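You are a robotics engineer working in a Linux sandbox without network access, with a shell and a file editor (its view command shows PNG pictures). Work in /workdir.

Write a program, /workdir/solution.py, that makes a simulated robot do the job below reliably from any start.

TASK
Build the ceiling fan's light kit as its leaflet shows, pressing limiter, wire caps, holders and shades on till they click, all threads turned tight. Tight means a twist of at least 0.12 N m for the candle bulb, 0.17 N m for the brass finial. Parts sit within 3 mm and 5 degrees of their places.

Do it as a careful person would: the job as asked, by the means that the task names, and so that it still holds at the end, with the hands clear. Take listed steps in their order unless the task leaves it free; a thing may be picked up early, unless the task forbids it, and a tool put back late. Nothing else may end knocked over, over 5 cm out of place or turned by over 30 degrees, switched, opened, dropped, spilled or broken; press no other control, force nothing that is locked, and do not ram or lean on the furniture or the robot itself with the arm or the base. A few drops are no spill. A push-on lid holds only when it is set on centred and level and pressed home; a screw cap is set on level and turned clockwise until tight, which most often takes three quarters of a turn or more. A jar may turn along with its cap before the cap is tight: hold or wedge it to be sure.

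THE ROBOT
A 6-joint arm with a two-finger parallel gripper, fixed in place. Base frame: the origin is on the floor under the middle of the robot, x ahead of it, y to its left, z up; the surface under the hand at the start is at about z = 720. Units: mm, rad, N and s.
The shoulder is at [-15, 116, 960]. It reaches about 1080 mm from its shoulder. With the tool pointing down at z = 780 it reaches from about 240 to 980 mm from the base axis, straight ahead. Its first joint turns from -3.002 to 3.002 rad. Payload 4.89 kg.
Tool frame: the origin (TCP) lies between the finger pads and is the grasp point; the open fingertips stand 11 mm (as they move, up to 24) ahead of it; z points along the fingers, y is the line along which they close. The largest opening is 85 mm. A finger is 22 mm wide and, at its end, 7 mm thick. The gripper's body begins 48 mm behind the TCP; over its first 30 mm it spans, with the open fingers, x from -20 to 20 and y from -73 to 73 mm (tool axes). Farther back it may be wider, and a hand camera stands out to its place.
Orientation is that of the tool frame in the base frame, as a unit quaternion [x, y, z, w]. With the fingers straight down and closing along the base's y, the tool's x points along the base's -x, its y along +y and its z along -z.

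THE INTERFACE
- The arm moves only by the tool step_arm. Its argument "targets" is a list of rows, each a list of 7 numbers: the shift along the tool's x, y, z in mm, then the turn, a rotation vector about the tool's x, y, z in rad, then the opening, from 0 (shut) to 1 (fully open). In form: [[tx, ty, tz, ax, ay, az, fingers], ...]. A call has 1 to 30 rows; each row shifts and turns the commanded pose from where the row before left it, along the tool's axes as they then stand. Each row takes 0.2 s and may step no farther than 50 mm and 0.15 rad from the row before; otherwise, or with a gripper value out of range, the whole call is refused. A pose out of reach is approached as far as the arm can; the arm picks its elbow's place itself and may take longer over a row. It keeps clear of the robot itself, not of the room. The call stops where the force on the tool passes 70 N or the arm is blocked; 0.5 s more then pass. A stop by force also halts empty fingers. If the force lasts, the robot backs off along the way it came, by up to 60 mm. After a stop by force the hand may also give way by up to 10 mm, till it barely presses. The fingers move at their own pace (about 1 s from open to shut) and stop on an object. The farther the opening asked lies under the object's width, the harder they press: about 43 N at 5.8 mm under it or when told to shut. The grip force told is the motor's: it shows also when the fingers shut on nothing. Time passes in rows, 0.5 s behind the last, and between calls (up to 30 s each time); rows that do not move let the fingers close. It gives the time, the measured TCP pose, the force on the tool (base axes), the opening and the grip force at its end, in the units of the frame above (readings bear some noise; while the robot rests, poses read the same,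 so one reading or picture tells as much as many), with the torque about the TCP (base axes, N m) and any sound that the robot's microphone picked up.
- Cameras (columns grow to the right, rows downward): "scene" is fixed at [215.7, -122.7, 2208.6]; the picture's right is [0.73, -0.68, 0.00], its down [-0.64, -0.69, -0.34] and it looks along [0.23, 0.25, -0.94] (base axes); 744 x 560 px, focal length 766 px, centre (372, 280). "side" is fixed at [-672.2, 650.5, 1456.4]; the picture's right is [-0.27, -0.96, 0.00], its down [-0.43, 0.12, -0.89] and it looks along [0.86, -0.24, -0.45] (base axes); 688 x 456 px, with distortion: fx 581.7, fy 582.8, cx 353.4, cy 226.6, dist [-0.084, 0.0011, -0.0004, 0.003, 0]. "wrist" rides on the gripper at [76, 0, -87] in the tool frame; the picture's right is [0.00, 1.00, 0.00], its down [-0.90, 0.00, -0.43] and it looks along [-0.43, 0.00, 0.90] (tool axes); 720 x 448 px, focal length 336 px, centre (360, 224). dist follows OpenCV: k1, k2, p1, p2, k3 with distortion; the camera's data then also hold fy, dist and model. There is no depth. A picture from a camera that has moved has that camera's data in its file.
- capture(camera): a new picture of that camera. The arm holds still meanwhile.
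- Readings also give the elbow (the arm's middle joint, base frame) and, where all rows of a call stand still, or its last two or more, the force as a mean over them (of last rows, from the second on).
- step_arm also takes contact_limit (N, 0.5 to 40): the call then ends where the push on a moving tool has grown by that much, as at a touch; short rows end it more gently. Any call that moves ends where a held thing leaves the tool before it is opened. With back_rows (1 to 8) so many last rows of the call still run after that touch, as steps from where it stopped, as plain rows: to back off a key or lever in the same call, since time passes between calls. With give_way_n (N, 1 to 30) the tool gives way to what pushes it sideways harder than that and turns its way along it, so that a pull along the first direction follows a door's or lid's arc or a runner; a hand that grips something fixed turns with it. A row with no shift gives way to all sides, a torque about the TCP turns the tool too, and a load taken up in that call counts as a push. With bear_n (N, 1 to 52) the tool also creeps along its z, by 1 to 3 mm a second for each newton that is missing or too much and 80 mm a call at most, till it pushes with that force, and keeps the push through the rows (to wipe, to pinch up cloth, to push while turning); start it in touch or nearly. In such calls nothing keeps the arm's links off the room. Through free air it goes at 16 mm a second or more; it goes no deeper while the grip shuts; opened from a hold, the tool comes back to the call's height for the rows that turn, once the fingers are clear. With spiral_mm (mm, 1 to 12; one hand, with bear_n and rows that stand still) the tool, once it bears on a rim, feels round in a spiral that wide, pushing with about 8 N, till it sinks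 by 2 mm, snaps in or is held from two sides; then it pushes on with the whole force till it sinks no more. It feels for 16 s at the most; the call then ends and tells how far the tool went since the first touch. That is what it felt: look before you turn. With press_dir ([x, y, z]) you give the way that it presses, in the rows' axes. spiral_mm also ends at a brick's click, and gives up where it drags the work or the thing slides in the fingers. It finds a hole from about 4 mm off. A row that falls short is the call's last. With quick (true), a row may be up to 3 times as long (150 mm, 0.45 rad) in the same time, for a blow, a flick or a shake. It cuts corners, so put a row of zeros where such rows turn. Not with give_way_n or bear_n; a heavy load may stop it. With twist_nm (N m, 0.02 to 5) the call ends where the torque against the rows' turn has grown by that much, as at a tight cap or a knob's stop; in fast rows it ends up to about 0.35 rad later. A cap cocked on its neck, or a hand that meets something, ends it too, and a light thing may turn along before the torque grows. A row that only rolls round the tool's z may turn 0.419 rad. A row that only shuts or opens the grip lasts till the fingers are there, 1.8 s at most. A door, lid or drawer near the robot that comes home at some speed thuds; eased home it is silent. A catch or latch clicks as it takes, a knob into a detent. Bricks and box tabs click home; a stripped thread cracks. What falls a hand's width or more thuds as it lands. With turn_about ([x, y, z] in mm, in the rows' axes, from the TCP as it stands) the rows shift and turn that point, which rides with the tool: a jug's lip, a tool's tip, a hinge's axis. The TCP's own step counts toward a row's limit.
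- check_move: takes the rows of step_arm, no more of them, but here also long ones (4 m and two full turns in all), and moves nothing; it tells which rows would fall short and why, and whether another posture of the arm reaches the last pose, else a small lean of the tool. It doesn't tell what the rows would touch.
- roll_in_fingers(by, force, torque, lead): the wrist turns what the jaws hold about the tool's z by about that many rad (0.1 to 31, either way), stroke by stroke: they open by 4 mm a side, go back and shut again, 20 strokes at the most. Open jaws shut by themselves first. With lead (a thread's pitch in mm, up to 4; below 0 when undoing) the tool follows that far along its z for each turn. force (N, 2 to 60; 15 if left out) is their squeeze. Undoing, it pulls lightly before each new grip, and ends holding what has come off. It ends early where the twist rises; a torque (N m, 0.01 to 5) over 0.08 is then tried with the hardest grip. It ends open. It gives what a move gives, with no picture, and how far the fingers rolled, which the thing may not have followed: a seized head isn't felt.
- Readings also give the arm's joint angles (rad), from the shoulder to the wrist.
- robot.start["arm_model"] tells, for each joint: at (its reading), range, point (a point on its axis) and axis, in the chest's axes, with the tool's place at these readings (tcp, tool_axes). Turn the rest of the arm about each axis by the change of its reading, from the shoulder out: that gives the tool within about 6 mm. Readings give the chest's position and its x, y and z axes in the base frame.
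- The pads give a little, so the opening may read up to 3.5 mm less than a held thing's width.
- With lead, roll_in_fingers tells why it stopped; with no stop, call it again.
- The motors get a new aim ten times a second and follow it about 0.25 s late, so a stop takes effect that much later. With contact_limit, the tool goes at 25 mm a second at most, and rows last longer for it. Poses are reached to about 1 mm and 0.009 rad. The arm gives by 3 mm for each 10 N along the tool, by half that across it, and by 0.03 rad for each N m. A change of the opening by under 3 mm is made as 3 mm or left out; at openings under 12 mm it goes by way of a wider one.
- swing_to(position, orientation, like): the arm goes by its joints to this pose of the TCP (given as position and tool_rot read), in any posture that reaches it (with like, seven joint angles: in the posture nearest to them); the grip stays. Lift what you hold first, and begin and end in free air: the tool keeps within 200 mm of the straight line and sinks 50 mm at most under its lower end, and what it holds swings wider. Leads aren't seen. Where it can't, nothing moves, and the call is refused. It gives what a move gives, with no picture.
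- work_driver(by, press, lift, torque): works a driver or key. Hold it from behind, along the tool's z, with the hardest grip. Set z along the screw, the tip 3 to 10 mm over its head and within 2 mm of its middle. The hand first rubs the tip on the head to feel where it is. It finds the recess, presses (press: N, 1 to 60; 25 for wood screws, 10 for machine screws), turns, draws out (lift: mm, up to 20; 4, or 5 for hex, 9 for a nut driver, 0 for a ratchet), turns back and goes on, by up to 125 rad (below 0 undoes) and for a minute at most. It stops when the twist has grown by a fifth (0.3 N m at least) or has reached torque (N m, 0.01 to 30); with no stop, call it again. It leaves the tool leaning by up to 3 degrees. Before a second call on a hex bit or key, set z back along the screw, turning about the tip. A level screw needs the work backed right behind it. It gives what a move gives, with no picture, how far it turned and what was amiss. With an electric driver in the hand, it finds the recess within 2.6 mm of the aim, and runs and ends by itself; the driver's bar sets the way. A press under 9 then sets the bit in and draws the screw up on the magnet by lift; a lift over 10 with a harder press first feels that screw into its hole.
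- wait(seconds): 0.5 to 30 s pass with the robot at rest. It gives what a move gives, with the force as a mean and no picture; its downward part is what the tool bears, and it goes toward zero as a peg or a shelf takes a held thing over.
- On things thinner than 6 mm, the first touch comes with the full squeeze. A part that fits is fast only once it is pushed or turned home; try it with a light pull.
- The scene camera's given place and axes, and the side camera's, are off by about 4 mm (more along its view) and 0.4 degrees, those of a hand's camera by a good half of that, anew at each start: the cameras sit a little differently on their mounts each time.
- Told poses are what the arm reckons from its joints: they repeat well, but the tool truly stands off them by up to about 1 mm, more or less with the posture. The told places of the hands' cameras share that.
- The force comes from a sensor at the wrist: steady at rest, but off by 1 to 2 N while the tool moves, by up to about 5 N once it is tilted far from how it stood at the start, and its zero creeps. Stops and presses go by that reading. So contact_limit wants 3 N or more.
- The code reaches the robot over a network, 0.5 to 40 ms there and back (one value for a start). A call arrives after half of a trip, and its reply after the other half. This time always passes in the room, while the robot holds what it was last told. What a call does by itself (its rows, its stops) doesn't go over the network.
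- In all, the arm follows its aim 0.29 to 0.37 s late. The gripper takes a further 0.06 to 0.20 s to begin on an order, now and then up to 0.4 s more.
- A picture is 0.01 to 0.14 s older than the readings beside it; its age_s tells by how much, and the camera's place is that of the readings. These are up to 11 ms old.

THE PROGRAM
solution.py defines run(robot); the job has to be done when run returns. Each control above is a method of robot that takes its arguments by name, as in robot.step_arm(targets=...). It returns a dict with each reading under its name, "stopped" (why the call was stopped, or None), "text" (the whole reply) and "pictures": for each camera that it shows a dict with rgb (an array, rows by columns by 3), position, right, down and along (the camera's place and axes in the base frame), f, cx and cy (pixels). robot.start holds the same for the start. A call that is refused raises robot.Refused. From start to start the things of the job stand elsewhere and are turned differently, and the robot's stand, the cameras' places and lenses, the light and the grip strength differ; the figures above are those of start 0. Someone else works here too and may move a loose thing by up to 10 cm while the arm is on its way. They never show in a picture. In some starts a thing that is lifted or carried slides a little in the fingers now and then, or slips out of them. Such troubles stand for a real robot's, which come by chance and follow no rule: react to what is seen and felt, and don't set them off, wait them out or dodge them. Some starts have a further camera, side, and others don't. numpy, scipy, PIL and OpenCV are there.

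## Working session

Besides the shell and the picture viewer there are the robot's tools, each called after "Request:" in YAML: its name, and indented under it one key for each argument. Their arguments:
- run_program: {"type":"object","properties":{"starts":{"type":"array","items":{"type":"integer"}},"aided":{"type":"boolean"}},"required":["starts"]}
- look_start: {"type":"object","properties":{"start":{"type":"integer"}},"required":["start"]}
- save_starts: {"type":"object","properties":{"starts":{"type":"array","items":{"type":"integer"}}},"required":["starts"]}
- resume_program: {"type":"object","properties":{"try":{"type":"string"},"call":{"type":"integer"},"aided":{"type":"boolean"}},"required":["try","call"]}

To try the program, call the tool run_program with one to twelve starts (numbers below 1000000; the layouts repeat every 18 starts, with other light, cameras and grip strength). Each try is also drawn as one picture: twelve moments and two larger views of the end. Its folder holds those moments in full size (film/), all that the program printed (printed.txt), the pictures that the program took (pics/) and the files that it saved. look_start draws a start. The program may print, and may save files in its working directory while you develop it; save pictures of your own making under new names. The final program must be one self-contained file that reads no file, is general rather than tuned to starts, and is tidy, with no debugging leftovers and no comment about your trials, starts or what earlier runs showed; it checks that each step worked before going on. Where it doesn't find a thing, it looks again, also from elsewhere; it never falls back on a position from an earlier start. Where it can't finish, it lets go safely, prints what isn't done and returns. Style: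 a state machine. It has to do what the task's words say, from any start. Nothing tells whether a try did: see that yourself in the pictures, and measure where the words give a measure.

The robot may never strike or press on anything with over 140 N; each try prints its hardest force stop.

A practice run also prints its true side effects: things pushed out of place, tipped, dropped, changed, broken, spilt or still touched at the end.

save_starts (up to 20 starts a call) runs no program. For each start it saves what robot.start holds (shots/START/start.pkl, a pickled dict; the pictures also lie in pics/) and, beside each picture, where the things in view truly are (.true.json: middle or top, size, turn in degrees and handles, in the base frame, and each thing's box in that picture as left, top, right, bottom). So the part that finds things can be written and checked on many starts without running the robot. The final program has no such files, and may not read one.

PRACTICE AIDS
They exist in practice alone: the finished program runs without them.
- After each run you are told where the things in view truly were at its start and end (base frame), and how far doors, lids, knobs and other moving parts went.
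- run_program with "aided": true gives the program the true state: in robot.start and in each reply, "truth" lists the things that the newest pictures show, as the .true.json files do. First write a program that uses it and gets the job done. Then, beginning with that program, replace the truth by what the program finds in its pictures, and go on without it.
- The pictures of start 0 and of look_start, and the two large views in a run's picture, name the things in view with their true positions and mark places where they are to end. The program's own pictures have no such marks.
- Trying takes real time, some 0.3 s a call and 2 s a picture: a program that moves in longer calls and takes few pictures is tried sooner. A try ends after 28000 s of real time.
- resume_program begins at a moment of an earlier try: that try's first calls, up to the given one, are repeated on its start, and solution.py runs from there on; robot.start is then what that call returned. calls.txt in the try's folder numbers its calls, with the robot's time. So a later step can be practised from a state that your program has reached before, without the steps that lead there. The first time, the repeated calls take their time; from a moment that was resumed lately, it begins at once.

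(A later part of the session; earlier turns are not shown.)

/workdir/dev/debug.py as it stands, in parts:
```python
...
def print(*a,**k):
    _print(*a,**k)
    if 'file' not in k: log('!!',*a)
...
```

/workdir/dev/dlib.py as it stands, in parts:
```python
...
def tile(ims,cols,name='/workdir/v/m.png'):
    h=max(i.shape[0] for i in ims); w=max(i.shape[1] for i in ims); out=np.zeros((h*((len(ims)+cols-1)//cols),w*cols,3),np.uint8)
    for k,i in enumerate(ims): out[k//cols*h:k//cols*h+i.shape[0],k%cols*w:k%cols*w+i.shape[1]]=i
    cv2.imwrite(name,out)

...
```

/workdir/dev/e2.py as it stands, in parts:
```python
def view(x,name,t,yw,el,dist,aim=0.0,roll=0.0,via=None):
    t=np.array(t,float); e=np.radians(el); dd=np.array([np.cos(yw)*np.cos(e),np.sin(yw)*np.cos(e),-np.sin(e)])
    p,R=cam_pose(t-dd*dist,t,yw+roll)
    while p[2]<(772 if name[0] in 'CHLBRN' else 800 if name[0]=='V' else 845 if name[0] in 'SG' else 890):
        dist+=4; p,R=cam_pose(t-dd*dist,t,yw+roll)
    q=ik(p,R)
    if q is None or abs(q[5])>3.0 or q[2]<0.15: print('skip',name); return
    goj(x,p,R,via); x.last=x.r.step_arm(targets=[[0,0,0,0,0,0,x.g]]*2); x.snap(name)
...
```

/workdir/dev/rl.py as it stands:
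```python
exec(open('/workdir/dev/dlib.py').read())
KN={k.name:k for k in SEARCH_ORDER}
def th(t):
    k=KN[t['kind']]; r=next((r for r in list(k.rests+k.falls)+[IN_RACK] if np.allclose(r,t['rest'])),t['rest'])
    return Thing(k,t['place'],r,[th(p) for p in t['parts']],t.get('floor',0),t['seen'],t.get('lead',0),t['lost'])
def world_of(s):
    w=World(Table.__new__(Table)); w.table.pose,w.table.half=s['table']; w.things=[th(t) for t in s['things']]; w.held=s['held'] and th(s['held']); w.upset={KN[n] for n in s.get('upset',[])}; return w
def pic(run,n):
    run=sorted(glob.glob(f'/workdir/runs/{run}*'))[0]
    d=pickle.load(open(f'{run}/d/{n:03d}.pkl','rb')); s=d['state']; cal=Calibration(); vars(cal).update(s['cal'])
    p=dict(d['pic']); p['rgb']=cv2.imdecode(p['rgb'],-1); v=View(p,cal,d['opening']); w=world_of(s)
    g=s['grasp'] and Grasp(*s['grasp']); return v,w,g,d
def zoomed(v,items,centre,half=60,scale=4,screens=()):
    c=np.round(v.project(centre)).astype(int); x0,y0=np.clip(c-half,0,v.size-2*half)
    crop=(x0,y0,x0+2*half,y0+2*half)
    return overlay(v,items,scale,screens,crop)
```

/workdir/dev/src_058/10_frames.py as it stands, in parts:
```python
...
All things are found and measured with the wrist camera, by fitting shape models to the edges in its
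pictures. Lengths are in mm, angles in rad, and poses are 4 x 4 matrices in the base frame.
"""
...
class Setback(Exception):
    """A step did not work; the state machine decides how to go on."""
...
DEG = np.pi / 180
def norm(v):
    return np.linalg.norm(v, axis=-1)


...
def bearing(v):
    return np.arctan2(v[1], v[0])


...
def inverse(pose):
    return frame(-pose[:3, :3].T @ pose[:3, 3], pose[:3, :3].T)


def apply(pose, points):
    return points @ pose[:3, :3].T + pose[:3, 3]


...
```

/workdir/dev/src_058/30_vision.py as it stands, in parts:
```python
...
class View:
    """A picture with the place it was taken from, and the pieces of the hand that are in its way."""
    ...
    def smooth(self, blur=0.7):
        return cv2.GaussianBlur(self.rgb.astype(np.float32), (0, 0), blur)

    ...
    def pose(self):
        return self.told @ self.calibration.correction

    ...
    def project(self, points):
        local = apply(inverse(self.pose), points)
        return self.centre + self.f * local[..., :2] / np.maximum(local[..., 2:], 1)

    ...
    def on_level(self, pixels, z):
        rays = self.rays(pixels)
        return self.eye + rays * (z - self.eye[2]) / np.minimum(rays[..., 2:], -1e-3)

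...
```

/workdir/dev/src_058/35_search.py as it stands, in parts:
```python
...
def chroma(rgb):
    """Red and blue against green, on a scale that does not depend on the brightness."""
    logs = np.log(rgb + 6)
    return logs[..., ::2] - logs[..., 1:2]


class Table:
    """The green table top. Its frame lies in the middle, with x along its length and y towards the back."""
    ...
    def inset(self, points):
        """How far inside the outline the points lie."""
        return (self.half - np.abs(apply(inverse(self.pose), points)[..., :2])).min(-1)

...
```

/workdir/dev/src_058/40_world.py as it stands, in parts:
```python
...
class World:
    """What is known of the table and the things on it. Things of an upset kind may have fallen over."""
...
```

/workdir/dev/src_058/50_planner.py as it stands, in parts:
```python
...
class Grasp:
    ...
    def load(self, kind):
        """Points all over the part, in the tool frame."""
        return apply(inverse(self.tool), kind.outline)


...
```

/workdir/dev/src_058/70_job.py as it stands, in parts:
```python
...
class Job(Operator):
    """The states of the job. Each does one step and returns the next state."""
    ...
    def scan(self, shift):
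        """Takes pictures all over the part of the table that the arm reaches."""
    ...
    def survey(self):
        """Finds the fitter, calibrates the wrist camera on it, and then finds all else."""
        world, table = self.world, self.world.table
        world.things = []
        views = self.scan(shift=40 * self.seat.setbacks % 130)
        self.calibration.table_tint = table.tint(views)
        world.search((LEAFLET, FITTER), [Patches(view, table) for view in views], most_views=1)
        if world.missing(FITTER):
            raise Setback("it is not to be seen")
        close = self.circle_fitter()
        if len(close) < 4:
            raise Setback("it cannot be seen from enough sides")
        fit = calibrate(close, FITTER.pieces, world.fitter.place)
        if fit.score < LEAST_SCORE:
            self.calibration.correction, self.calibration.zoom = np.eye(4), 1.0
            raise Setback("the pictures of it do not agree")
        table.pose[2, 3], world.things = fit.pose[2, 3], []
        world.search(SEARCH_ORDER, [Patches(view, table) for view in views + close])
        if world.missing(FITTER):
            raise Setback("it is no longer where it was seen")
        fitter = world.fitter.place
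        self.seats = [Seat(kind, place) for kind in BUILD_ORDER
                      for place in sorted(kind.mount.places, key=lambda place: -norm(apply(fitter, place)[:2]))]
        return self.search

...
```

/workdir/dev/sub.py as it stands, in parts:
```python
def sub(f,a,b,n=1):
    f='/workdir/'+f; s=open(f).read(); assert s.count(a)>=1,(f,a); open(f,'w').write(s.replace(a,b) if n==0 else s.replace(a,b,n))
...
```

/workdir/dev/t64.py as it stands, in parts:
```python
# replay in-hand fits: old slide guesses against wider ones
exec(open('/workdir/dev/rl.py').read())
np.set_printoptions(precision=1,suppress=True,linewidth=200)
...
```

Request:
run_program:
  starts: [56,57,58,59,60,61,62,63]

```text
start 56: the program ran to its end; ended at 1815 s after 875 calls; force stops 0; side effects: none; picture: runs/058_start56/film.png
truly, at the start (base frame, mm): fan light fitter middle [549.0, 156.0, 791.0], turned -44.0 degrees; hub cover middle [828.0, -27.0, 747.0], turned -49.0 degrees; shade holder middle [787.0, 118.0, 730.0], turned 44.0 degrees; candle bulb middle [542.0, -47.0, 738.0], turned 152.0 degrees; glass shade middle [246.0, 550.0, 768.0], turned -161.0 degrees; shade holder middle [950.0, 32.0, 730.0], turned -12.0 degrees; candle bulb middle [739.0, 48.0, 738.0], turned -40.0 degrees; glass shade middle [431.0, 386.0, 768.0], turned 92.0 degrees; shade holder middle [713.0, -171.0, 730.0], turned -51.0 degrees; candle bulb middle [877.0, -166.0, 738.0], turned 94.0 degrees; glass shade middle [361.0, 227.0, 768.0], turned -55.0 degrees; shade holder middle [804.0, -260.0, 730.0], turned -158.0 degrees; candle bulb middle [617.0, -130.0, 738.0], turned -165.0 degrees; glass shade middle [225.0, 339.0, 768.0], turned -53.0 degrees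; wire cap middle [439.0, 32.0, 727.0], turned -60.0 degrees; wire cap middle [412.0, 111.0, 727.0], turned 173.0 degrees
truly, at the end (base frame, mm): fan light fitter middle [548.0, 163.0, 791.0], turned -49.0 degrees; hub cover middle [547.0, 164.0, 821.0], turned -48.0 degrees; shade holder middle [659.0, 155.0, 796.0], turned -57.0 degrees; candle bulb middle [436.0, 172.0, 848.0], turned -81.0 degrees; glass shade middle [436.0, 172.0, 838.0], turned 89.0 degrees; shade holder middle [539.0, 52.0, 796.0], turned -177.0 degrees; candle bulb middle [659.0, 155.0, 848.0], turned -56.0 degrees; glass shade middle [556.0, 275.0, 838.0], turned 85.0 degrees; shade holder middle [556.0, 275.0, 796.0], turned -2.0 degrees; candle bulb middle [539.0, 52.0, 848.0], turned -87.0 degrees; glass shade middle [659.0, 155.0, 838.0], turned 113.0 degrees; shade holder middle [436.0, 172.0, 796.0], turned 131.0 degrees; candle bulb middle [556.0, 275.0, 848.0], turned 89.0 degrees; glass shade middle [539.0, 52.0, 838.0], turned 91.0 degrees; wire cap middle [549.0, 191.0, 807.0], turned 50.0 degrees; wire cap middle [520.0, 166.0, 807.0], turned -115.0 degrees
The light kit is built.

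start 57: the program ran to its end; ended at 1773 s after 887 calls; force stops 0; side effects: none; picture: runs/058_start57/film.png
truly, at the start (base frame, mm): fan light fitter middle [523.0, 241.0, 791.0], turned -45.0 degrees; hub cover middle [876.0, 252.0, 747.0], turned 152.0 degrees; shade holder middle [549.0, 56.0, 730.0], turned -51.0 degrees; candle bulb middle [666.0, 332.0, 738.0], turned -159.0 degrees; glass shade middle [380.0, 609.0, 768.0], turned -58.0 degrees; shade holder middle [601.0, -15.0, 730.0], turned -44.0 degrees; candle bulb middle [735.0, 252.0, 738.0], turned -127.0 degrees; glass shade middle [502.0, 463.0, 768.0], turned -44.0 degrees; shade holder middle [706.0, -120.0, 730.0], turned 111.0 degrees; candle bulb middle [774.0, -182.0, 738.0], turned -131.0 degrees; glass shade middle [370.0, 396.0, 768.0], turned -44.0 degrees; shade holder middle [806.0, 110.0, 730.0], turned -19.0 degrees; candle bulb middle [852.0, -106.0, 738.0], turned 96.0 degrees; glass shade middle [189.0, 543.0, 768.0], turned 119.0 degrees; wire cap middle [285.0, 283.0, 727.0], turned 31.0 degrees; wire cap middle [465.0, 112.0, 727.0], turned 121.0 degrees
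truly, at the end (base frame, mm): fan light fitter middle [523.0, 243.0, 791.0], turned -47.0 degrees; hub cover middle [523.0, 244.0, 821.0], turned 154.0 degrees; shade holder middle [635.0, 239.0, 796.0], turned -91.0 degrees; candle bulb middle [518.0, 131.0, 848.0], turned -123.0 degrees; glass shade middle [518.0, 131.0, 838.0], turned -154.0 degrees; shade holder middle [527.0, 355.0, 796.0], turned 17.0 degrees; candle bulb middle [411.0, 248.0, 848.0], turned 101.0 degrees; glass shade middle [527.0, 355.0, 838.0], turned -41.0 degrees; shade holder middle [411.0, 248.0, 796.0], turned 73.0 degrees; candle bulb middle [527.0, 355.0, 848.0], turned 83.0 degrees; glass shade middle [635.0, 239.0, 838.0], turned 79.0 degrees; shade holder middle [518.0, 131.0, 796.0], turned -179.0 degrees; candle bulb middle [635.0, 239.0, 848.0], turned -38.0 degrees; glass shade middle [411.0, 248.0, 838.0], turned 45.0 degrees; wire cap middle [495.0, 245.0, 807.0], turned -114.0 degrees; wire cap middle [523.0, 271.0, 807.0], turned 48.0 degrees
The light kit is built.

start 58: the program ran to its end; ended at 1928 s after 961 calls; force stops 0; side effects: none; picture: runs/058_start58/film.png
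truly, at the start (base frame, mm): fan light fitter middle [594.0, 244.0, 791.0], turned 129.0 degrees; hub cover middle [827.0, 94.0, 747.0], turned -92.0 degrees; shade holder middle [404.0, 171.0, 730.0], turned 34.0 degrees; candle bulb middle [729.0, 150.0, 738.0], turned -131.0 degrees; glass shade middle [304.0, 634.0, 768.0], turned 1.0 degrees; shade holder middle [615.0, -78.0, 730.0], turned -45.0 degrees; candle bulb middle [534.0, 44.0, 738.0], turned -30.0 degrees; glass shade middle [347.0, 392.0, 768.0], turned -43.0 degrees; shade holder middle [735.0, -200.0, 730.0], turned 105.0 degrees; candle bulb middle [859.0, -254.0, 738.0], turned -38.0 degrees; glass shade middle [249.0, 298.0, 768.0], turned 50.0 degrees; shade holder middle [933.0, -213.0, 730.0], turned -162.0 degrees; candle bulb middle [645.0, -157.0, 738.0], turned 72.0 degrees; glass shade middle [211.0, 460.0, 768.0], turned 150.0 degrees; wire cap middle [435.0, 318.0, 727.0], turned 125.0 degrees; wire cap middle [342.0, 242.0, 727.0], turned -168.0 degrees
truly, at the end (base frame, mm): fan light fitter middle [594.0, 241.0, 791.0], turned 126.0 degrees; hub cover middle [593.0, 241.0, 821.0], turned -74.0 degrees; shade holder middle [704.0, 223.0, 796.0], turned -153.0 degrees; candle bulb middle [704.0, 223.0, 848.0], turned -123.0 degrees; glass shade middle [576.0, 130.0, 838.0], turned -131.0 degrees; shade holder middle [611.0, 351.0, 796.0], turned 3.0 degrees; candle bulb middle [611.0, 351.0, 848.0], turned 173.0 degrees; glass shade middle [483.0, 258.0, 838.0], turned 132.0 degrees; shade holder middle [576.0, 130.0, 796.0], turned 82.0 degrees; candle bulb middle [483.0, 258.0, 848.0], turned 139.0 degrees; glass shade middle [704.0, 223.0, 838.0], turned 149.0 degrees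; shade holder middle [483.0, 258.0, 796.0], turned 139.0 degrees; candle bulb middle [576.0, 130.0, 848.0], turned -110.0 degrees; glass shade middle [611.0, 351.0, 838.0], turned 137.0 degrees; wattage limiter middle [579.0, 261.0, 805.0], turned -54.0 degrees; brass finial middle [594.0, 241.0, 865.0], turned 178.0 degrees
wire cap: the part slipped out of the fingers
wire cap: the part slipped out of the fingers
The light kit is built.

start 59: the program crashed; ended at 0 s after 0 calls; force stops 0; side effects: none; picture: runs/058_start59/film.png
truly, at the start (base frame, mm): fan light fitter middle [548.0, 281.0, 791.0], turned 57.0 degrees; hub cover middle [809.0, 106.0, 747.0], turned -51.0 degrees; shade holder middle [378.0, 155.0, 730.0], turned -54.0 degrees; candle bulb middle [410.0, 72.0, 738.0], turned -133.0 degrees; glass shade middle [205.0, 598.0, 768.0], turned -128.0 degrees; shade holder middle [528.0, 10.0, 730.0], turned -72.0 degrees; candle bulb middle [732.0, 201.0, 738.0], turned 42.0 degrees; glass shade middle [363.0, 536.0, 768.0], turned 113.0 degrees; shade holder middle [597.0, -73.0, 730.0], turned 114.0 degrees; candle bulb middle [687.0, -142.0, 738.0], turned 63.0 degrees; glass shade middle [300.0, 322.0, 768.0], turned -42.0 degrees; shade holder middle [871.0, -48.0, 730.0], turned -129.0 degrees; candle bulb middle [754.0, -215.0, 738.0], turned -174.0 degrees; glass shade middle [179.0, 415.0, 768.0], turned -111.0 degrees; wire cap middle [415.0, 451.0, 727.0], turned 131.0 degrees; wire cap middle [438.0, 402.0, 727.0], turned -71.0 degrees
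truly, at the end (base frame, mm): fan light fitter middle [548.0, 281.0, 791.0], turned 57.0 degrees; hub cover middle [809.0, 106.0, 747.0], turned -51.0 degrees; shade holder middle [378.0, 155.0, 730.0], turned -54.0 degrees; candle bulb middle [410.0, 72.0, 738.0], turned -133.0 degrees; glass shade middle [205.0, 598.0, 768.0], turned -128.0 degrees; shade holder middle [528.0, 10.0, 730.0], turned -72.0 degrees; candle bulb middle [732.0, 201.0, 738.0], turned 42.0 degrees; glass shade middle [363.0, 536.0, 768.0], turned 113.0 degrees; shade holder middle [597.0, -73.0, 730.0], turned 114.0 degrees; candle bulb middle [687.0, -142.0, 738.0], turned 63.0 degrees; glass shade middle [300.0, 322.0, 768.0], turned -42.0 degrees; shade holder middle [871.0, -48.0, 730.0], turned -129.0 degrees; candle bulb middle [754.0, -215.0, 738.0], turned -174.0 degrees; glass shade middle [179.0, 415.0, 768.0], turned -111.0 degrees; wire cap middle [415.0, 451.0, 727.0], turned 131.0 degrees; wire cap middle [438.0, 402.0, 727.0], turned -71.0 degrees
Traceback (most recent call last):
  File "solution.py", line 2391, in run
    try: j.run()
         ~~~~~^^
  File "solution.py", line 1871, in run
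    state = state()
  File "solution.py", line 2309, in g
    r=f(self,*a,**k)
  File "solution.py", line 1905, in survey
    self.calibration.table_tint = table.tint(views)
                                  ~~~~~~~~~~^^^^^^^
  File "solution.py", line 860, in tint
    return np.median(chroma(np.concatenate(colours)), 0)
                            ~~~~~~~~~~~~~~^^^^^^^^^
ValueError: need at least one array to concatenate

start 60: the program ran to its end; ended at 1791 s after 881 calls; force stops 0; side effects: none; picture: runs/058_start60/film.png
truly, at the start (base frame, mm): fan light fitter middle [588.0, 208.0, 791.0], turned -48.0 degrees; hub cover middle [885.0, 98.0, 747.0], turned -139.0 degrees; shade holder middle [801.0, 45.0, 730.0], turned 47.0 degrees; candle bulb middle [905.0, -5.0, 738.0], turned 45.0 degrees; glass shade middle [383.0, 520.0, 768.0], turned -53.0 degrees; shade holder middle [607.0, 15.0, 730.0], turned -50.0 degrees; candle bulb middle [811.0, 216.0, 738.0], turned -36.0 degrees; glass shade middle [532.0, 435.0, 768.0], turned 26.0 degrees; shade holder middle [930.0, -119.0, 730.0], turned -156.0 degrees; candle bulb middle [730.0, -93.0, 738.0], turned -29.0 degrees; glass shade middle [366.0, 278.0, 768.0], turned -34.0 degrees; shade holder middle [815.0, -208.0, 730.0], turned 142.0 degrees; candle bulb middle [895.0, -263.0, 738.0], turned 119.0 degrees; glass shade middle [200.0, 409.0, 768.0], turned -44.0 degrees; wire cap middle [698.0, 85.0, 727.0], turned -66.0 degrees; wire cap middle [755.0, 309.0, 727.0], turned 141.0 degrees
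truly, at the end (base frame, mm): fan light fitter middle [593.0, 209.0, 791.0], turned -59.0 degrees; hub cover middle [593.0, 209.0, 821.0], turned -143.0 degrees; shade holder middle [620.0, 317.0, 796.0], turned 78.0 degrees; candle bulb middle [485.0, 236.0, 848.0], turned -120.0 degrees; glass shade middle [566.0, 100.0, 838.0], turned 75.0 degrees; shade holder middle [702.0, 181.0, 796.0], turned -99.0 degrees; candle bulb middle [702.0, 181.0, 848.0], turned -67.0 degrees; glass shade middle [702.0, 181.0, 838.0], turned 179.0 degrees; shade holder middle [566.0, 100.0, 796.0], turned 49.0 degrees; candle bulb middle [566.0, 100.0, 848.0], turned -102.0 degrees; glass shade middle [620.0, 317.0, 838.0], turned -63.0 degrees; shade holder middle [485.0, 236.0, 796.0], turned 87.0 degrees; candle bulb middle [620.0, 317.0, 848.0], turned 172.0 degrees; glass shade middle [485.0, 236.0, 838.0], turned -150.0 degrees; wire cap middle [599.0, 236.0, 807.0], turned 46.0 degrees; wire cap middle [567.0, 216.0, 807.0], turned -144.0 degrees
The light kit is built.

start 61: the program ran to its end; ended at 1743 s after 833 calls; force stops 0; side effects: none; picture: runs/058_start61/film.png
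truly, at the start (base frame, mm): fan light fitter middle [507.0, 310.0, 791.0], turned -46.0 degrees; hub cover middle [792.0, 141.0, 747.0], turned -44.0 degrees; shade holder middle [545.0, 114.0, 730.0], turned 140.0 degrees; candle bulb middle [649.0, 437.0, 738.0], turned 44.0 degrees; glass shade middle [226.0, 633.0, 768.0], turned 72.0 degrees; shade holder middle [637.0, 28.0, 730.0], turned 75.0 degrees; candle bulb middle [725.0, 293.0, 738.0], turned 122.0 degrees; glass shade middle [398.0, 483.0, 768.0], turned 40.0 degrees; shade holder middle [865.0, 286.0, 730.0], turned 17.0 degrees; candle bulb middle [820.0, 44.0, 738.0], turned -131.0 degrees; glass shade middle [295.0, 391.0, 768.0], turned 41.0 degrees; shade holder middle [834.0, -55.0, 730.0], turned 55.0 degrees; candle bulb middle [927.0, 111.0, 738.0], turned 76.0 degrees; glass shade middle [165.0, 491.0, 768.0], turned -134.0 degrees; wire cap middle [668.0, 365.0, 727.0], turned 42.0 degrees; wire cap middle [495.0, 546.0, 727.0], turned 123.0 degrees
truly, at the end (base frame, mm): fan light fitter middle [505.0, 312.0, 791.0], turned -47.0 degrees; hub cover middle [505.0, 312.0, 821.0], turned -31.0 degrees; shade holder middle [617.0, 307.0, 796.0], turned -33.0 degrees; candle bulb middle [617.0, 307.0, 848.0], turned -73.0 degrees; glass shade middle [393.0, 317.0, 838.0], turned -16.0 degrees; shade holder middle [510.0, 424.0, 796.0], turned 123.0 degrees; candle bulb middle [510.0, 424.0, 848.0], turned 119.0 degrees; glass shade middle [617.0, 307.0, 838.0], turned -146.0 degrees; shade holder middle [500.0, 200.0, 796.0], turned -37.0 degrees; candle bulb middle [500.0, 200.0, 848.0], turned -91.0 degrees; glass shade middle [510.0, 424.0, 838.0], turned 32.0 degrees; shade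 holder middle [393.0, 317.0, 796.0], turned -11.0 degrees; candle bulb middle [393.0, 317.0, 848.0], turned -90.0 degrees; glass shade middle [500.0, 200.0, 838.0], turned -24.0 degrees; wire cap middle [505.0, 339.0, 807.0], turned 68.0 degrees; wire cap middle [477.0, 314.0, 807.0], turned 178.0 degrees
The light kit is built.

start 62: the program ran to its end; ended at 1733 s after 866 calls; force stops 0; side effects: none; picture: runs/058_start62/film.png
truly, at the start (base frame, mm): fan light fitter middle [590.0, 289.0, 791.0], turned -12.0 degrees; hub cover middle [826.0, 190.0, 747.0], turned -23.0 degrees; shade holder middle [442.0, 157.0, 730.0], turned -15.0 degrees; candle bulb middle [656.0, -22.0, 738.0], turned -53.0 degrees; glass shade middle [281.0, 617.0, 768.0], turned 155.0 degrees; shade holder middle [565.0, 38.0, 730.0], turned 169.0 degrees; candle bulb middle [708.0, 104.0, 738.0], turned -37.0 degrees; glass shade middle [405.0, 459.0, 768.0], turned 79.0 degrees; shade holder middle [704.0, -107.0, 730.0], turned -92.0 degrees; candle bulb middle [920.0, -110.0, 738.0], turned -47.0 degrees; glass shade middle [288.0, 331.0, 768.0], turned -40.0 degrees; shade holder middle [760.0, -190.0, 730.0], turned -11.0 degrees; candle bulb middle [848.0, -61.0, 738.0], turned -136.0 degrees; glass shade middle [151.0, 502.0, 768.0], turned 66.0 degrees; wire cap middle [619.0, -82.0, 727.0], turned 32.0 degrees; wire cap middle [730.0, 150.0, 727.0], turned 73.0 degrees
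truly, at the end (base frame, mm): fan light fitter middle [589.0, 290.0, 791.0], turned -12.0 degrees; hub cover middle [589.0, 290.0, 821.0], turned -16.0 degrees; shade holder middle [683.0, 351.0, 796.0], turned -79.0 degrees; candle bulb middle [683.0, 351.0, 848.0], turned -11.0 degrees; glass shade middle [528.0, 383.0, 838.0], turned 169.0 degrees; shade holder middle [650.0, 196.0, 796.0], turned -21.0 degrees; candle bulb middle [528.0, 383.0, 848.0], turned 64.0 degrees; glass shade middle [683.0, 351.0, 838.0], turned -17.0 degrees; shade holder middle [528.0, 383.0, 796.0], turned 145.0 degrees; candle bulb middle [495.0, 228.0, 848.0], turned -117.0 degrees; glass shade middle [650.0, 196.0, 838.0], turned -81.0 degrees; shade holder middle [495.0, 228.0, 796.0], turned 99.0 degrees; candle bulb middle [650.0, 196.0, 848.0], turned -103.0 degrees; glass shade middle [495.0, 228.0, 838.0], turned 93.0 degrees; wire cap middle [566.0, 275.0, 807.0], turned -128.0 degrees; wire cap middle [573.0, 312.0, 807.0], turned 174.0 degrees
The light kit is built.

start 63: the program ran to its end; ended at 2110 s after 1029 calls; force stops 0; side effects: none; picture: runs/058_start63/film.png
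truly, at the start (base frame, mm): fan light fitter middle [629.0, 276.0, 791.0], turned -45.0 degrees; hub cover middle [901.0, 103.0, 747.0], turned -47.0 degrees; shade holder middle [658.0, 92.0, 730.0], turned -45.0 degrees; candle bulb middle [1083.0, -41.0, 738.0], turned -99.0 degrees; glass shade middle [443.0, 621.0, 768.0], turned 37.0 degrees; shade holder middle [737.0, -18.0, 730.0], turned 136.0 degrees; candle bulb middle [944.0, -4.0, 738.0], turned 45.0 degrees; glass shade middle [534.0, 472.0, 768.0], turned -152.0 degrees; shade holder middle [822.0, -104.0, 730.0], turned 169.0 degrees; candle bulb middle [577.0, 124.0, 738.0], turned -19.0 degrees; glass shade middle [415.0, 369.0, 768.0], turned -48.0 degrees; shade holder middle [947.0, -166.0, 730.0], turned 153.0 degrees; candle bulb middle [812.0, 244.0, 738.0], turned 75.0 degrees; glass shade middle [299.0, 515.0, 768.0], turned -61.0 degrees; wire cap middle [706.0, 391.0, 727.0], turned -74.0 degrees; wire cap middle [684.0, 444.0, 727.0], turned 29.0 degrees
truly, at the end (base frame, mm): fan light fitter middle [627.0, 277.0, 791.0], turned -49.0 degrees; hub cover middle [627.0, 277.0, 821.0], turned -40.0 degrees; shade holder middle [738.0, 269.0, 796.0], turned 144.0 degrees; candle bulb middle [515.0, 285.0, 848.0], turned -156.0 degrees; glass shade middle [619.0, 165.0, 838.0], turned 179.0 degrees; shade holder middle [635.0, 389.0, 796.0], turned -71.0 degrees; candle bulb middle [619.0, 165.0, 848.0], turned -48.0 degrees; glass shade middle [738.0, 269.0, 838.0], turned 11.0 degrees; shade holder middle [619.0, 165.0, 796.0], turned -11.0 degrees; candle bulb middle [738.0, 269.0, 848.0], turned -48.0 degrees; glass shade middle [635.0, 389.0, 838.0], turned -54.0 degrees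; shade holder middle [515.0, 285.0, 796.0], turned 115.0 degrees; candle bulb middle [635.0, 389.0, 848.0], turned 102.0 degrees; glass shade middle [515.0, 285.0, 838.0], turned -166.0 degrees; wire cap middle [628.0, 305.0, 807.0], turned 59.0 degrees; wattage limiter middle [643.0, 258.0, 805.0], turned -49.0 degrees
The light kit is built.
```

```bash
cd /workdir; cat src/35_search.py
```

```text
# ---------------------------------------------------------------------------------------------- search

TABLE_HEIGHT = 720.0
TINTS = (("table", 0, 0), ("pale", 0.19, 0.04), ("wood", 0.41, -0.17), ("orange", 0.7, -0.55), ("brass", 0.36, -0.7),
         ("blue", -0.15, 0.5))


def chroma(rgb):
    """Red and blue against green, on a scale that does not depend on the brightness."""
    logs = np.log(rgb + 6)
    return logs[..., ::2] - logs[..., 1:2]


class Table:
    """The green table top. Its frame lies in the middle, with x along its length and y towards the back."""

    def __init__(self, view):
        red, blue = np.moveaxis(chroma(view.smooth(1.5)), 2, 0)
        green = -red - blue / 2
        green = np.clip((green - np.percentile(green, 10)) * 250, 0, 255).astype(np.uint8)
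        top = cv2.threshold(green, 0, 1, cv2.THRESH_OTSU)[1] > 0
        patches = ndimage.label(ndimage.binary_opening(top & (blue < np.median(blue[top]) + 0.12), np.ones((5, 5))))[0]
        sizes = np.bincount(patches[patches > 0])
        pixels = np.argwhere(sizes[patches] > 0.15 * sizes.max())[:, ::-1]
        centre, size, angle = cv2.minAreaRect(view.on_level(pixels, TABLE_HEIGHT)[:, :2].astype(np.float32))
        back = heading((angle + 90 * (size[0] > size[1])) * DEG)
        self.pose = frame((*centre, TABLE_HEIGHT), axes(UP, np.cross(back * np.sign(back[:2] @ centre), UP)))
        self.half = np.sort(size)[::-1] / 2

    @property
    def height(self):
        return self.pose[2, 3]

    def inset(self, points):
        """How far inside the outline the points lie."""
        return (self.half - np.abs(apply(inverse(self.pose), points)[..., :2])).min(-1)

    def level(self, place, floor=0.0):
        """The place, put flat on the table or on a floor so far over it."""
        return yawed(bearing(place[:3, 0]), (*place[:2, 3], self.height + floor))

    def tint(self, views):
        """The colour of the top as these views show it."""
        points = self.grid(20).reshape(-1, 3)
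        colours = [view.sample(view.smooth(), view.project(points)[None])[0][view.shows(points)] for view in views]
        return np.median(chroma(np.concatenate(colours)), 0)

    def grid(self, cell, level=0.0):
        x, y = np.meshgrid(*(np.arange(-half, half, cell) for half in self.half))
        return apply(self.pose, np.stack([x, y, np.full_like(x, level)], -1))


class Patches:
    """The colours of a view on a coarse grid, without those that the hand and the known things account for."""

    CELL = 2

    def __init__(self, view, table):
        self.view = view
        pixels = np.stack(np.meshgrid(*(np.arange(0, size, self.CELL) for size in view.size)), -1)
        self.rays = view.rays(pixels).astype(np.float32)
        tints = chroma(view.smooth()[::self.CELL, ::self.CELL]) - view.calibration.table_tint
        self.colours = np.uint8(norm(tints[..., None, :] - np.float32([tint[1:] for tint in TINTS])).argmin(-1))
        self.open = ~ndimage.binary_dilation(self.covered(view.hand), iterations=2)
        self.open &= (table.inset(view.on_level(pixels, table.height + 10)) > 0) \
            | (table.inset(view.on_level(pixels, table.height + 100)) > 50)
        self.steep = self.open & (unit(self.rays)[..., 2] < -np.sin(28 * DEG))
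        self.free = self.steep.copy()

    def coloured(self, name):
        return self.colours == [tint[0] for tint in TINTS].index(name)

    def covered(self, pieces):
        cover = np.zeros(self.colours.shape, bool)
        for piece in pieces:
            cells = self.view.project(corners(piece))[:, ::-1] / self.CELL
            low, high = np.clip([cells.min(0), cells.max(0) + 1], 0, cover.shape).astype(int)
            window = slice(low[0], high[0]), slice(low[1], high[1])
            hits = first_hits([piece], self.view.eye, self.rays[window].reshape(-1, 3))
            cover[window] |= np.isfinite(hits).reshape(high - low)
        return cover

    def account_for(self, pieces):
        self.free &= ~ndimage.binary_dilation(self.covered(pieces), iterations=2)

    def share(self, colour, pieces, screens):
        """How much of what should show of these pieces has this colour."""
        cells = self.covered(pieces) & self.open
        if cells.any():
            rays = self.rays[cells]
            cells[cells] = first_hits(pieces, self.view.eye, rays) < first_hits(screens, self.view.eye, rays)
        return (self.coloured(colour) & cells).sum() / max(cells.sum(), 1)

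    def strange(self, colour):
        """Whether a patch of this colour is left that nothing accounts for."""
        return ndimage.binary_erosion(self.coloured(colour) & self.free, np.ones((3, 3))).sum() > 4

    def votes(self, colour, points):
        """Whether each point is seen in this colour, and whether the table is seen through it."""
        cells = (self.view.project(points) / self.CELL).astype(np.float32)
        images = self.coloured(colour) & self.free, self.coloured("table") & self.free
        return [cv2.remap(image.astype(np.float32), cells, None, cv2.INTER_LINEAR) for image in images]


def template(pieces, level, cell):
    """Weighs the outline from above, of all that is over this level, against a band round it."""
    reach = int(norm(skin(pieces, 40)[:, :2]).max() / cell) + 6
    x, y = np.meshgrid(*[np.arange(-3 * reach, 3 * reach + 1) * cell / 3] * 2)
    rays = np.column_stack([x.ravel(), y.ravel(), np.full(x.size, -5000.0)])
    inside = ndimage.binary_fill_holes((first_hits(pieces, UP * (level + 5000), rays) < 1).reshape(x.shape))[::3, ::3]
    band = ndimage.binary_dilation(inside, iterations=4) & ~inside
    return (inside / inside.sum() - 0.5 * band / band.sum()).astype(np.float32)


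def likely_places(thing, patches, table):
    """Places at which the colours in the views suggest a thing like this one, the likeliest first."""
    kind = thing.kind
    cell = 6.0 if kind is LEAFLET else 3.0
    level, steps = (apply(thing.rest, UP * kind.level)[2], 24) if thing.better_rests else (kind.level, kind.steps)
    grid = table.grid(cell, thing.floor + level)
    seen, through = np.sum([patch.votes(kind.colour, grid) for patch in patches], 0)
    evidence = (seen - 2 * through) / (seen + 2 * through + 0.05)
    if ndimage.uniform_filter(evidence, 3).max() < 0.4:
        return []
    shape = template(thing.model, level, cell)
    angles, middle = np.arange(steps) * 360 / steps, (len(shape) // 2,) * 2
    shapes = [cv2.warpAffine(shape, cv2.getRotationMatrix2D(middle, -angle, 1), shape.shape) for angle in angles]
    scores = np.array([cv2.filter2D(evidence, -1, shape, borderType=cv2.BORDER_CONSTANT) for shape in shapes])
    best, turns = scores.max(0), angles[scores.argmax(0)] * DEG
    peaks = map(tuple, np.argwhere((best == ndimage.maximum_filter(best, 7)) & (best > 0.55)))
    return [frame(grid[peak] - UP * level, table.pose[:3, :3] @ spin(UP * turns[peak]))
            for peak in sorted(peaks, key=lambda peak: -best[peak])]
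```

Request:
save_starts:
  starts: [59,1000,1001,1002,1003,1004,1005,1006,1007,1008,1009,1010,1011,1012,1013,1014,1015,1016,1017,1018]

```text
shots/59: start.pkl, pics/000_scene.true.json, pics/000_wrist.true.json, pics/000_side.true.json
shots/1000: start.pkl, pics/000_scene.true.json, pics/000_wrist.true.json, pics/000_side.true.json
shots/1001: start.pkl, pics/000_scene.true.json, pics/000_wrist.true.json, pics/000_side.true.json
shots/1002: start.pkl, pics/000_scene.true.json, pics/000_wrist.true.json, pics/000_side.true.json
shots/1003: start.pkl, pics/000_scene.true.json, pics/000_wrist.true.json, pics/000_side.true.json
shots/1004: start.pkl, pics/000_scene.true.json, pics/000_wrist.true.json, pics/000_side.true.json
shots/1005: start.pkl, pics/000_scene.true.json, pics/000_wrist.true.json, pics/000_side.true.json
shots/1006: start.pkl, pics/000_scene.true.json, pics/000_wrist.true.json, pics/000_side.true.json
shots/1007: start.pkl, pics/000_scene.true.json, pics/000_wrist.true.json, pics/000_side.true.json
shots/1008: start.pkl, pics/000_scene.true.json, pics/000_wrist.true.json, pics/000_side.true.json
shots/1009: start.pkl, pics/000_scene.true.json, pics/000_wrist.true.json, pics/000_side.true.json
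shots/1010: start.pkl, pics/000_scene.true.json, pics/000_wrist.true.json, pics/000_side.true.json
shots/1011: start.pkl, pics/000_scene.true.json, pics/000_wrist.true.json, pics/000_side.true.json
shots/1012: start.pkl, pics/000_scene.true.json, pics/000_wrist.true.json, pics/000_side.true.json
shots/1013: start.pkl, pics/000_scene.true.json, pics/000_wrist.true.json, pics/000_side.true.json
shots/1014: start.pkl, pics/000_scene.true.json, pics/000_wrist.true.json, pics/000_side.true.json
shots/1015: start.pkl, pics/000_scene.true.json, pics/000_wrist.true.json, pics/000_side.true.json
shots/1016: start.pkl, pics/000_scene.true.json, pics/000_wrist.true.json, pics/000_side.true.json
shots/1017: start.pkl, pics/000_scene.true.json, pics/000_wrist.true.json, pics/000_side.true.json
shots/1018: start.pkl, pics/000_scene.true.json, pics/000_wrist.true.json, pics/000_side.true.json
```

```bash
cd /workdir; cat > dev/t65.py <<'E'
# table finder on all saved starts
exec(open('/workdir/dev/rl.py').read())
np.set_printoptions(precision=0,suppress=True,linewidth=200)
S=sorted(int(s.split('/')[-1]) for s in glob.glob('/workdir/shots/*')); ims=[]; R={}
for s in S:
    d=pickle.load(open(f'/workdir/shots/{s}/start.pkl','rb')); v=View(d['pictures']['scene'])
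    try: t=Table(v)
    except Setback as e: print(s,e); continue
    R[s]=np.r_[t.pose[:2,3],bearing(t.pose[:3,0])/DEG,t.half]
    if abs(t.half-(700,357)).max()>12 or str(s) in sys.argv:
        print(s,R[s]); im=v.rgb[...,::-1].copy(); c=apply(t.pose,np.array([(a*t.half[0],b*t.half[1],0) for a,b in ((1,1),(1,-1),(-1,-1),(-1,1))]))
        cv2.polylines(im,[v.project(c).astype(np.int32)],True,(0,0,255),2); cv2.putText(im,str(s),(10,30),0,1,(0,255,255),2); ims.append(cv2.resize(im,None,fx=.6,fy=.6))
A=np.array(list(R.values())); print(len(A),np.percentile(A,[0,10,50,90,100],0))
if ims: tile(ims[:9],3)
E
python3 dev/t65.py
```

```text
2 [657. 237. -46. 701. 320.]
14 [723. 231. -45. 699. 324.]
59 [725. 219. -45. 495. 360.]
38 [[576. 214. -46. 495. 320.]
 [641. 235. -45. 695. 358.]
 [711. 337. -45. 699. 361.]
 [769. 436. -45. 703. 363.]
 [801. 480. -44. 706. 364.]]
```

View /workdir/v/m.png

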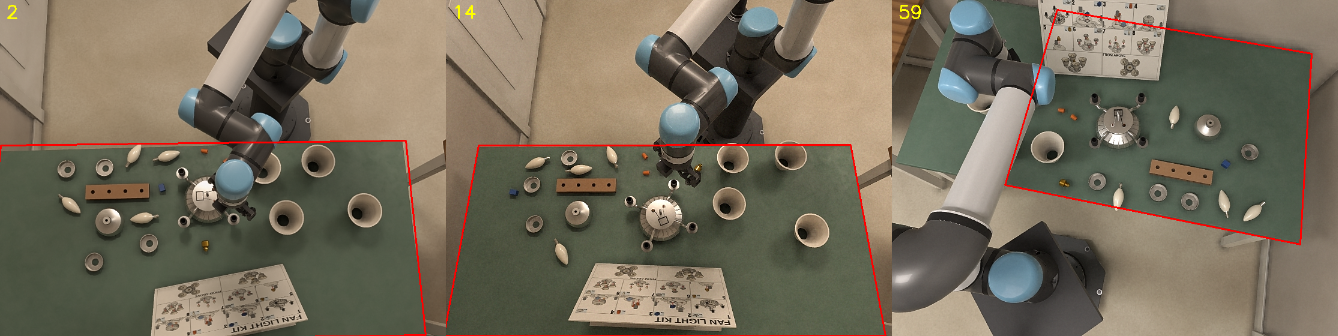

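Request:
save_starts:
  starts: [2003,2021,2039,2057,2075,2093,3000,3001,3002,3003,3004,3005,3006,3007,3008,3009,3010,3012,3013,3014]

```text
shots/2003: start.pkl, pics/000_scene.true.json, pics/000_wrist.true.json, pics/000_side.true.json
shots/2021: start.pkl, pics/000_scene.true.json, pics/000_wrist.true.json, pics/000_side.true.json
shots/2039: start.pkl, pics/000_scene.true.json, pics/000_wrist.true.json, pics/000_side.true.json
shots/2057: start.pkl, pics/000_scene.true.json, pics/000_wrist.true.json, pics/000_side.true.json
shots/2075: start.pkl, pics/000_scene.true.json, pics/000_wrist.true.json, pics/000_side.true.json
shots/2093: start.pkl, pics/000_scene.true.json, pics/000_wrist.true.json, pics/000_side.true.json
shots/3000: start.pkl, pics/000_scene.true.json, pics/000_wrist.true.json, pics/000_side.true.json
shots/3001: start.pkl, pics/000_scene.true.json, pics/000_wrist.true.json, pics/000_side.true.json
shots/3002: start.pkl, pics/000_scene.true.json, pics/000_wrist.true.json, pics/000_side.true.json
shots/3003: start.pkl, pics/000_scene.true.json, pics/000_wrist.true.json, pics/000_side.true.json
shots/3004: start.pkl, pics/000_scene.true.json, pics/000_wrist.true.json, pics/000_side.true.json
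shots/3005: start.pkl, pics/000_scene.true.json, pics/000_wrist.true.json, pics/000_side.true.json
shots/3006: start.pkl, pics/000_scene.true.json, pics/000_wrist.true.json, pics/000_side.true.json
shots/3007: start.pkl, pics/000_scene.true.json, pics/000_wrist.true.json, pics/000_side.true.json
shots/3008: start.pkl, pics/000_scene.true.json, pics/000_wrist.true.json, pics/000_side.true.json
shots/3009: start.pkl, pics/000_scene.true.json, pics/000_wrist.true.json, pics/000_side.true.json
shots/3010: start.pkl, pics/000_scene.true.json, pics/000_wrist.true.json, pics/000_side.true.json
shots/3012: start.pkl, pics/000_scene.true.json, pics/000_wrist.true.json, pics/000_side.true.json
shots/3013: start.pkl, pics/000_scene.true.json, pics/000_wrist.true.json, pics/000_side.true.json
shots/3014: start.pkl, pics/000_scene.true.json, pics/000_wrist.true.json, pics/000_side.true.json
```

Request:
save_starts:
  starts: [3015,3016,3017,500000,500001,500002,500003,500004,500005,500006,500007,500008,500009,500010,500011,500012,500013,500014,500015,500016]

```text
shots/3015: start.pkl, pics/000_scene.true.json, pics/000_wrist.true.json, pics/000_side.true.json
shots/3016: start.pkl, pics/000_scene.true.json, pics/000_wrist.true.json, pics/000_side.true.json
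shots/3017: start.pkl, pics/000_scene.true.json, pics/000_wrist.true.json, pics/000_side.true.json
shots/500000: start.pkl, pics/000_scene.true.json, pics/000_wrist.true.json, pics/000_side.true.json
shots/500001: start.pkl, pics/000_scene.true.json, pics/000_wrist.true.json, pics/000_side.true.json
shots/500002: start.pkl, pics/000_scene.true.json, pics/000_wrist.true.json, pics/000_side.true.json
shots/500003: start.pkl, pics/000_scene.true.json, pics/000_wrist.true.json, pics/000_side.true.json
shots/500004: start.pkl, pics/000_scene.true.json, pics/000_wrist.true.json, pics/000_side.true.json
shots/500005: start.pkl, pics/000_scene.true.json, pics/000_wrist.true.json, pics/000_side.true.json
shots/500006: start.pkl, pics/000_scene.true.json, pics/000_wrist.true.json, pics/000_side.true.json
shots/500007: start.pkl, pics/000_scene.true.json, pics/000_wrist.true.json, pics/000_side.true.json
shots/500008: start.pkl, pics/000_scene.true.json, pics/000_wrist.true.json, pics/000_side.true.json
shots/500009: start.pkl, pics/000_scene.true.json, pics/000_wrist.true.json, pics/000_side.true.json
shots/500010: start.pkl, pics/000_scene.true.json, pics/000_wrist.true.json, pics/000_side.true.json
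shots/500011: start.pkl, pics/000_scene.true.json, pics/000_wrist.true.json, pics/000_side.true.json
shots/500012: start.pkl, pics/000_scene.true.json, pics/000_wrist.true.json, pics/000_side.true.json
shots/500013: start.pkl, pics/000_scene.true.json, pics/000_wrist.true.json, pics/000_side.true.json
shots/500014: start.pkl, pics/000_scene.true.json, pics/000_wrist.true.json, pics/000_side.true.json
shots/500015: start.pkl, pics/000_scene.true.json, pics/000_wrist.true.json, pics/000_side.true.json
shots/500016: start.pkl, pics/000_scene.true.json, pics/000_wrist.true.json, pics/000_side.true.json
```

```bash
cd /workdir; cat > /tmp/v.py <<'E'
exec(open('/workdir/dev/rl.py').read())
np.set_printoptions(precision=2,suppress=True,linewidth=200)
S=sorted(int(s.split('/')[-1]) for s in glob.glob('/workdir/shots/*')); out=[]; inn=[]
for s in S:
    d=pickle.load(open(f'/workdir/shots/{s}/start.pkl','rb')); view=View(d['pictures']['scene']); T=Table(View(pickle.load(open(f'/workdir/shots/{s%18}/start.pkl','rb'))['pictures']['scene']))
    C=chroma(view.smooth(1.5)); red, blue = np.moveaxis(C, 2, 0)
    green = -red - blue / 2
    green = np.clip((green - np.percentile(green, 10)) * 250, 0, 255).astype(np.uint8)
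    top = cv2.threshold(green, 0, 1, cv2.THRESH_OTSU)[1] > 0
    patches = ndimage.label(ndimage.binary_opening(top & (blue < np.median(blue[top]) + 0.12), np.ones((5, 5))))[0]
    sizes = np.bincount(patches[patches > 0]); m=np.median(C[patches==sizes.argmax()],0)
    for k in range(1,len(sizes)):
        if k==sizes.argmax(): continue
        p=view.on_level(np.argwhere(patches==k)[:,::-1],720); i=T.inset(p).min()
        (out if i<-25 else inn).append((sizes[k]/sizes.max()*100,norm(np.median(C[patches==k],0)-m),i,s))
print(len(S)); print('outside'); print(np.array(sorted(out)[-10:])); print('inside'); print(np.array([x for x in sorted(inn) if x[0]>1.5])[::3])
P=np.array([pickle.load(open(f'/workdir/shots/{s}/start.pkl','rb'))['position'] for s in S]); print(P.min(0),P.max(0))
E
python3 /tmp/v.py
```

```text
78
outside
[[   0.03    0.1  -234.72 3017.  ]
 [   0.04    0.09 -238.14    6.  ]]
inside
[[     6.41      0.       10.61     59.  ]
 [    23.92      0.01    -11.26 500001.  ]
 [    34.18      0.01     -0.        1.  ]]
[ 247.8 -382.6  984.7] [ 641.6  506.2 1089.5]
```

```bash
cd /workdir; cat > /tmp/e.py <<'E'
exec(open('dev/sub.py').read())
sub('src/35_search.py','0.15 * sizes.max()','0.01 * sizes.max()')
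sub('src/70_job.py','''        world, table = self.world, self.world.table
        world.things = []
        views = self.scan(shift=40 * self.seat.setbacks % 130)
''','''        if self.seat.setbacks:
            self.world = World(Table(View(self.robot.capture(camera="scene")["pictures"]["scene"])))
        world, table = self.world, self.world.table
        views = self.scan(shift=40 * self.seat.setbacks % 130)
        if not views:
            raise Setback("the camera cannot be taken over the table")
''')
E
python3 /tmp/e.py; python3 dev/t65.py | tail -16
cat > dev/t66.py <<'E'
# offline scan paths from all saved start poses
exec(open('/workdir/dev/rl.py').read())
import collections
C=collections.Counter()
for s in sorted(int(s.split('/')[-1]) for s in glob.glob('/workdir/shots/*')):
    class R: start=pickle.load(open(f'/workdir/shots/{s}/start.pkl','rb'))
    j=Job(R)
    def rt(poses,rest=1):
        if poses: j.arm.aim=j.arm.pose=poses[-1]
    j.run_through=rt; j.picture=lambda:1
    n=len(j.scan(0)); C[n]+=1
    if n<7: print(s,n)
print(C)
E
python3 dev/t66.py
```

```text
2 [657. 237. -46. 701. 320.]
14 [723. 231. -45. 699. 324.]
2021 [591. 356. -45. 668. 361.]
3008 [662. 269. -46. 678. 360.]
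500009 [616. 320. -45. 629. 359.]
78 [[576. 214. -46. 629. 320.]
 [589. 257. -45. 694. 359.]
 [688. 357. -45. 700. 361.]
 [764. 439. -45. 704. 364.]
 [803. 488. -44. 707. 365.]]
Counter({10: 51, 8: 16, 9: 11})
```

View /workdir/v/m.png

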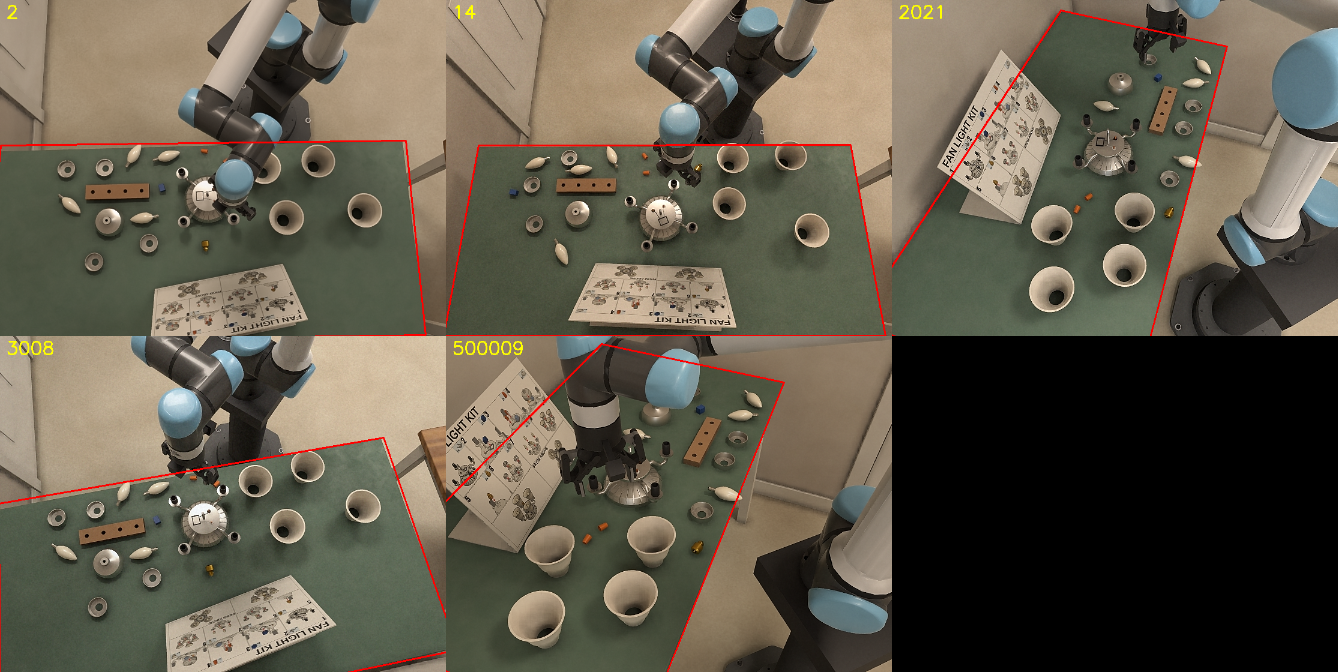

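```bash
cd /workdir; cat > /tmp/v.py <<'E'
exec(open('/workdir/dev/rl.py').read())
import json
np.set_printoptions(precision=0,suppress=True,linewidth=200)
X=[];H=[]
for s in range(18):
    d=pickle.load(open(f'/workdir/shots/{s}/start.pkl','rb')); T=Table(View(d['pictures']['scene']))
    tr=json.load(open(f'/workdir/shots/{s}/pics/000_scene.true.json')); tr=tr if isinstance(tr,list) else tr['things']
    X+=[apply(inverse(T.pose),np.array(t['centre'],float)) for t in tr if 'centre' in t]; H.append(apply(inverse(T.pose),np.array(d['position'])))
X=np.array(X); H=np.array(H); print(X.min(0),X.max(0),H.min(0),H.max(0))
E
python3 /tmp/v.py
```

```text
[-517. -357.    7.] [572.  90.  71.] [-330. -682.  274.] [246. -77. 368.]
```

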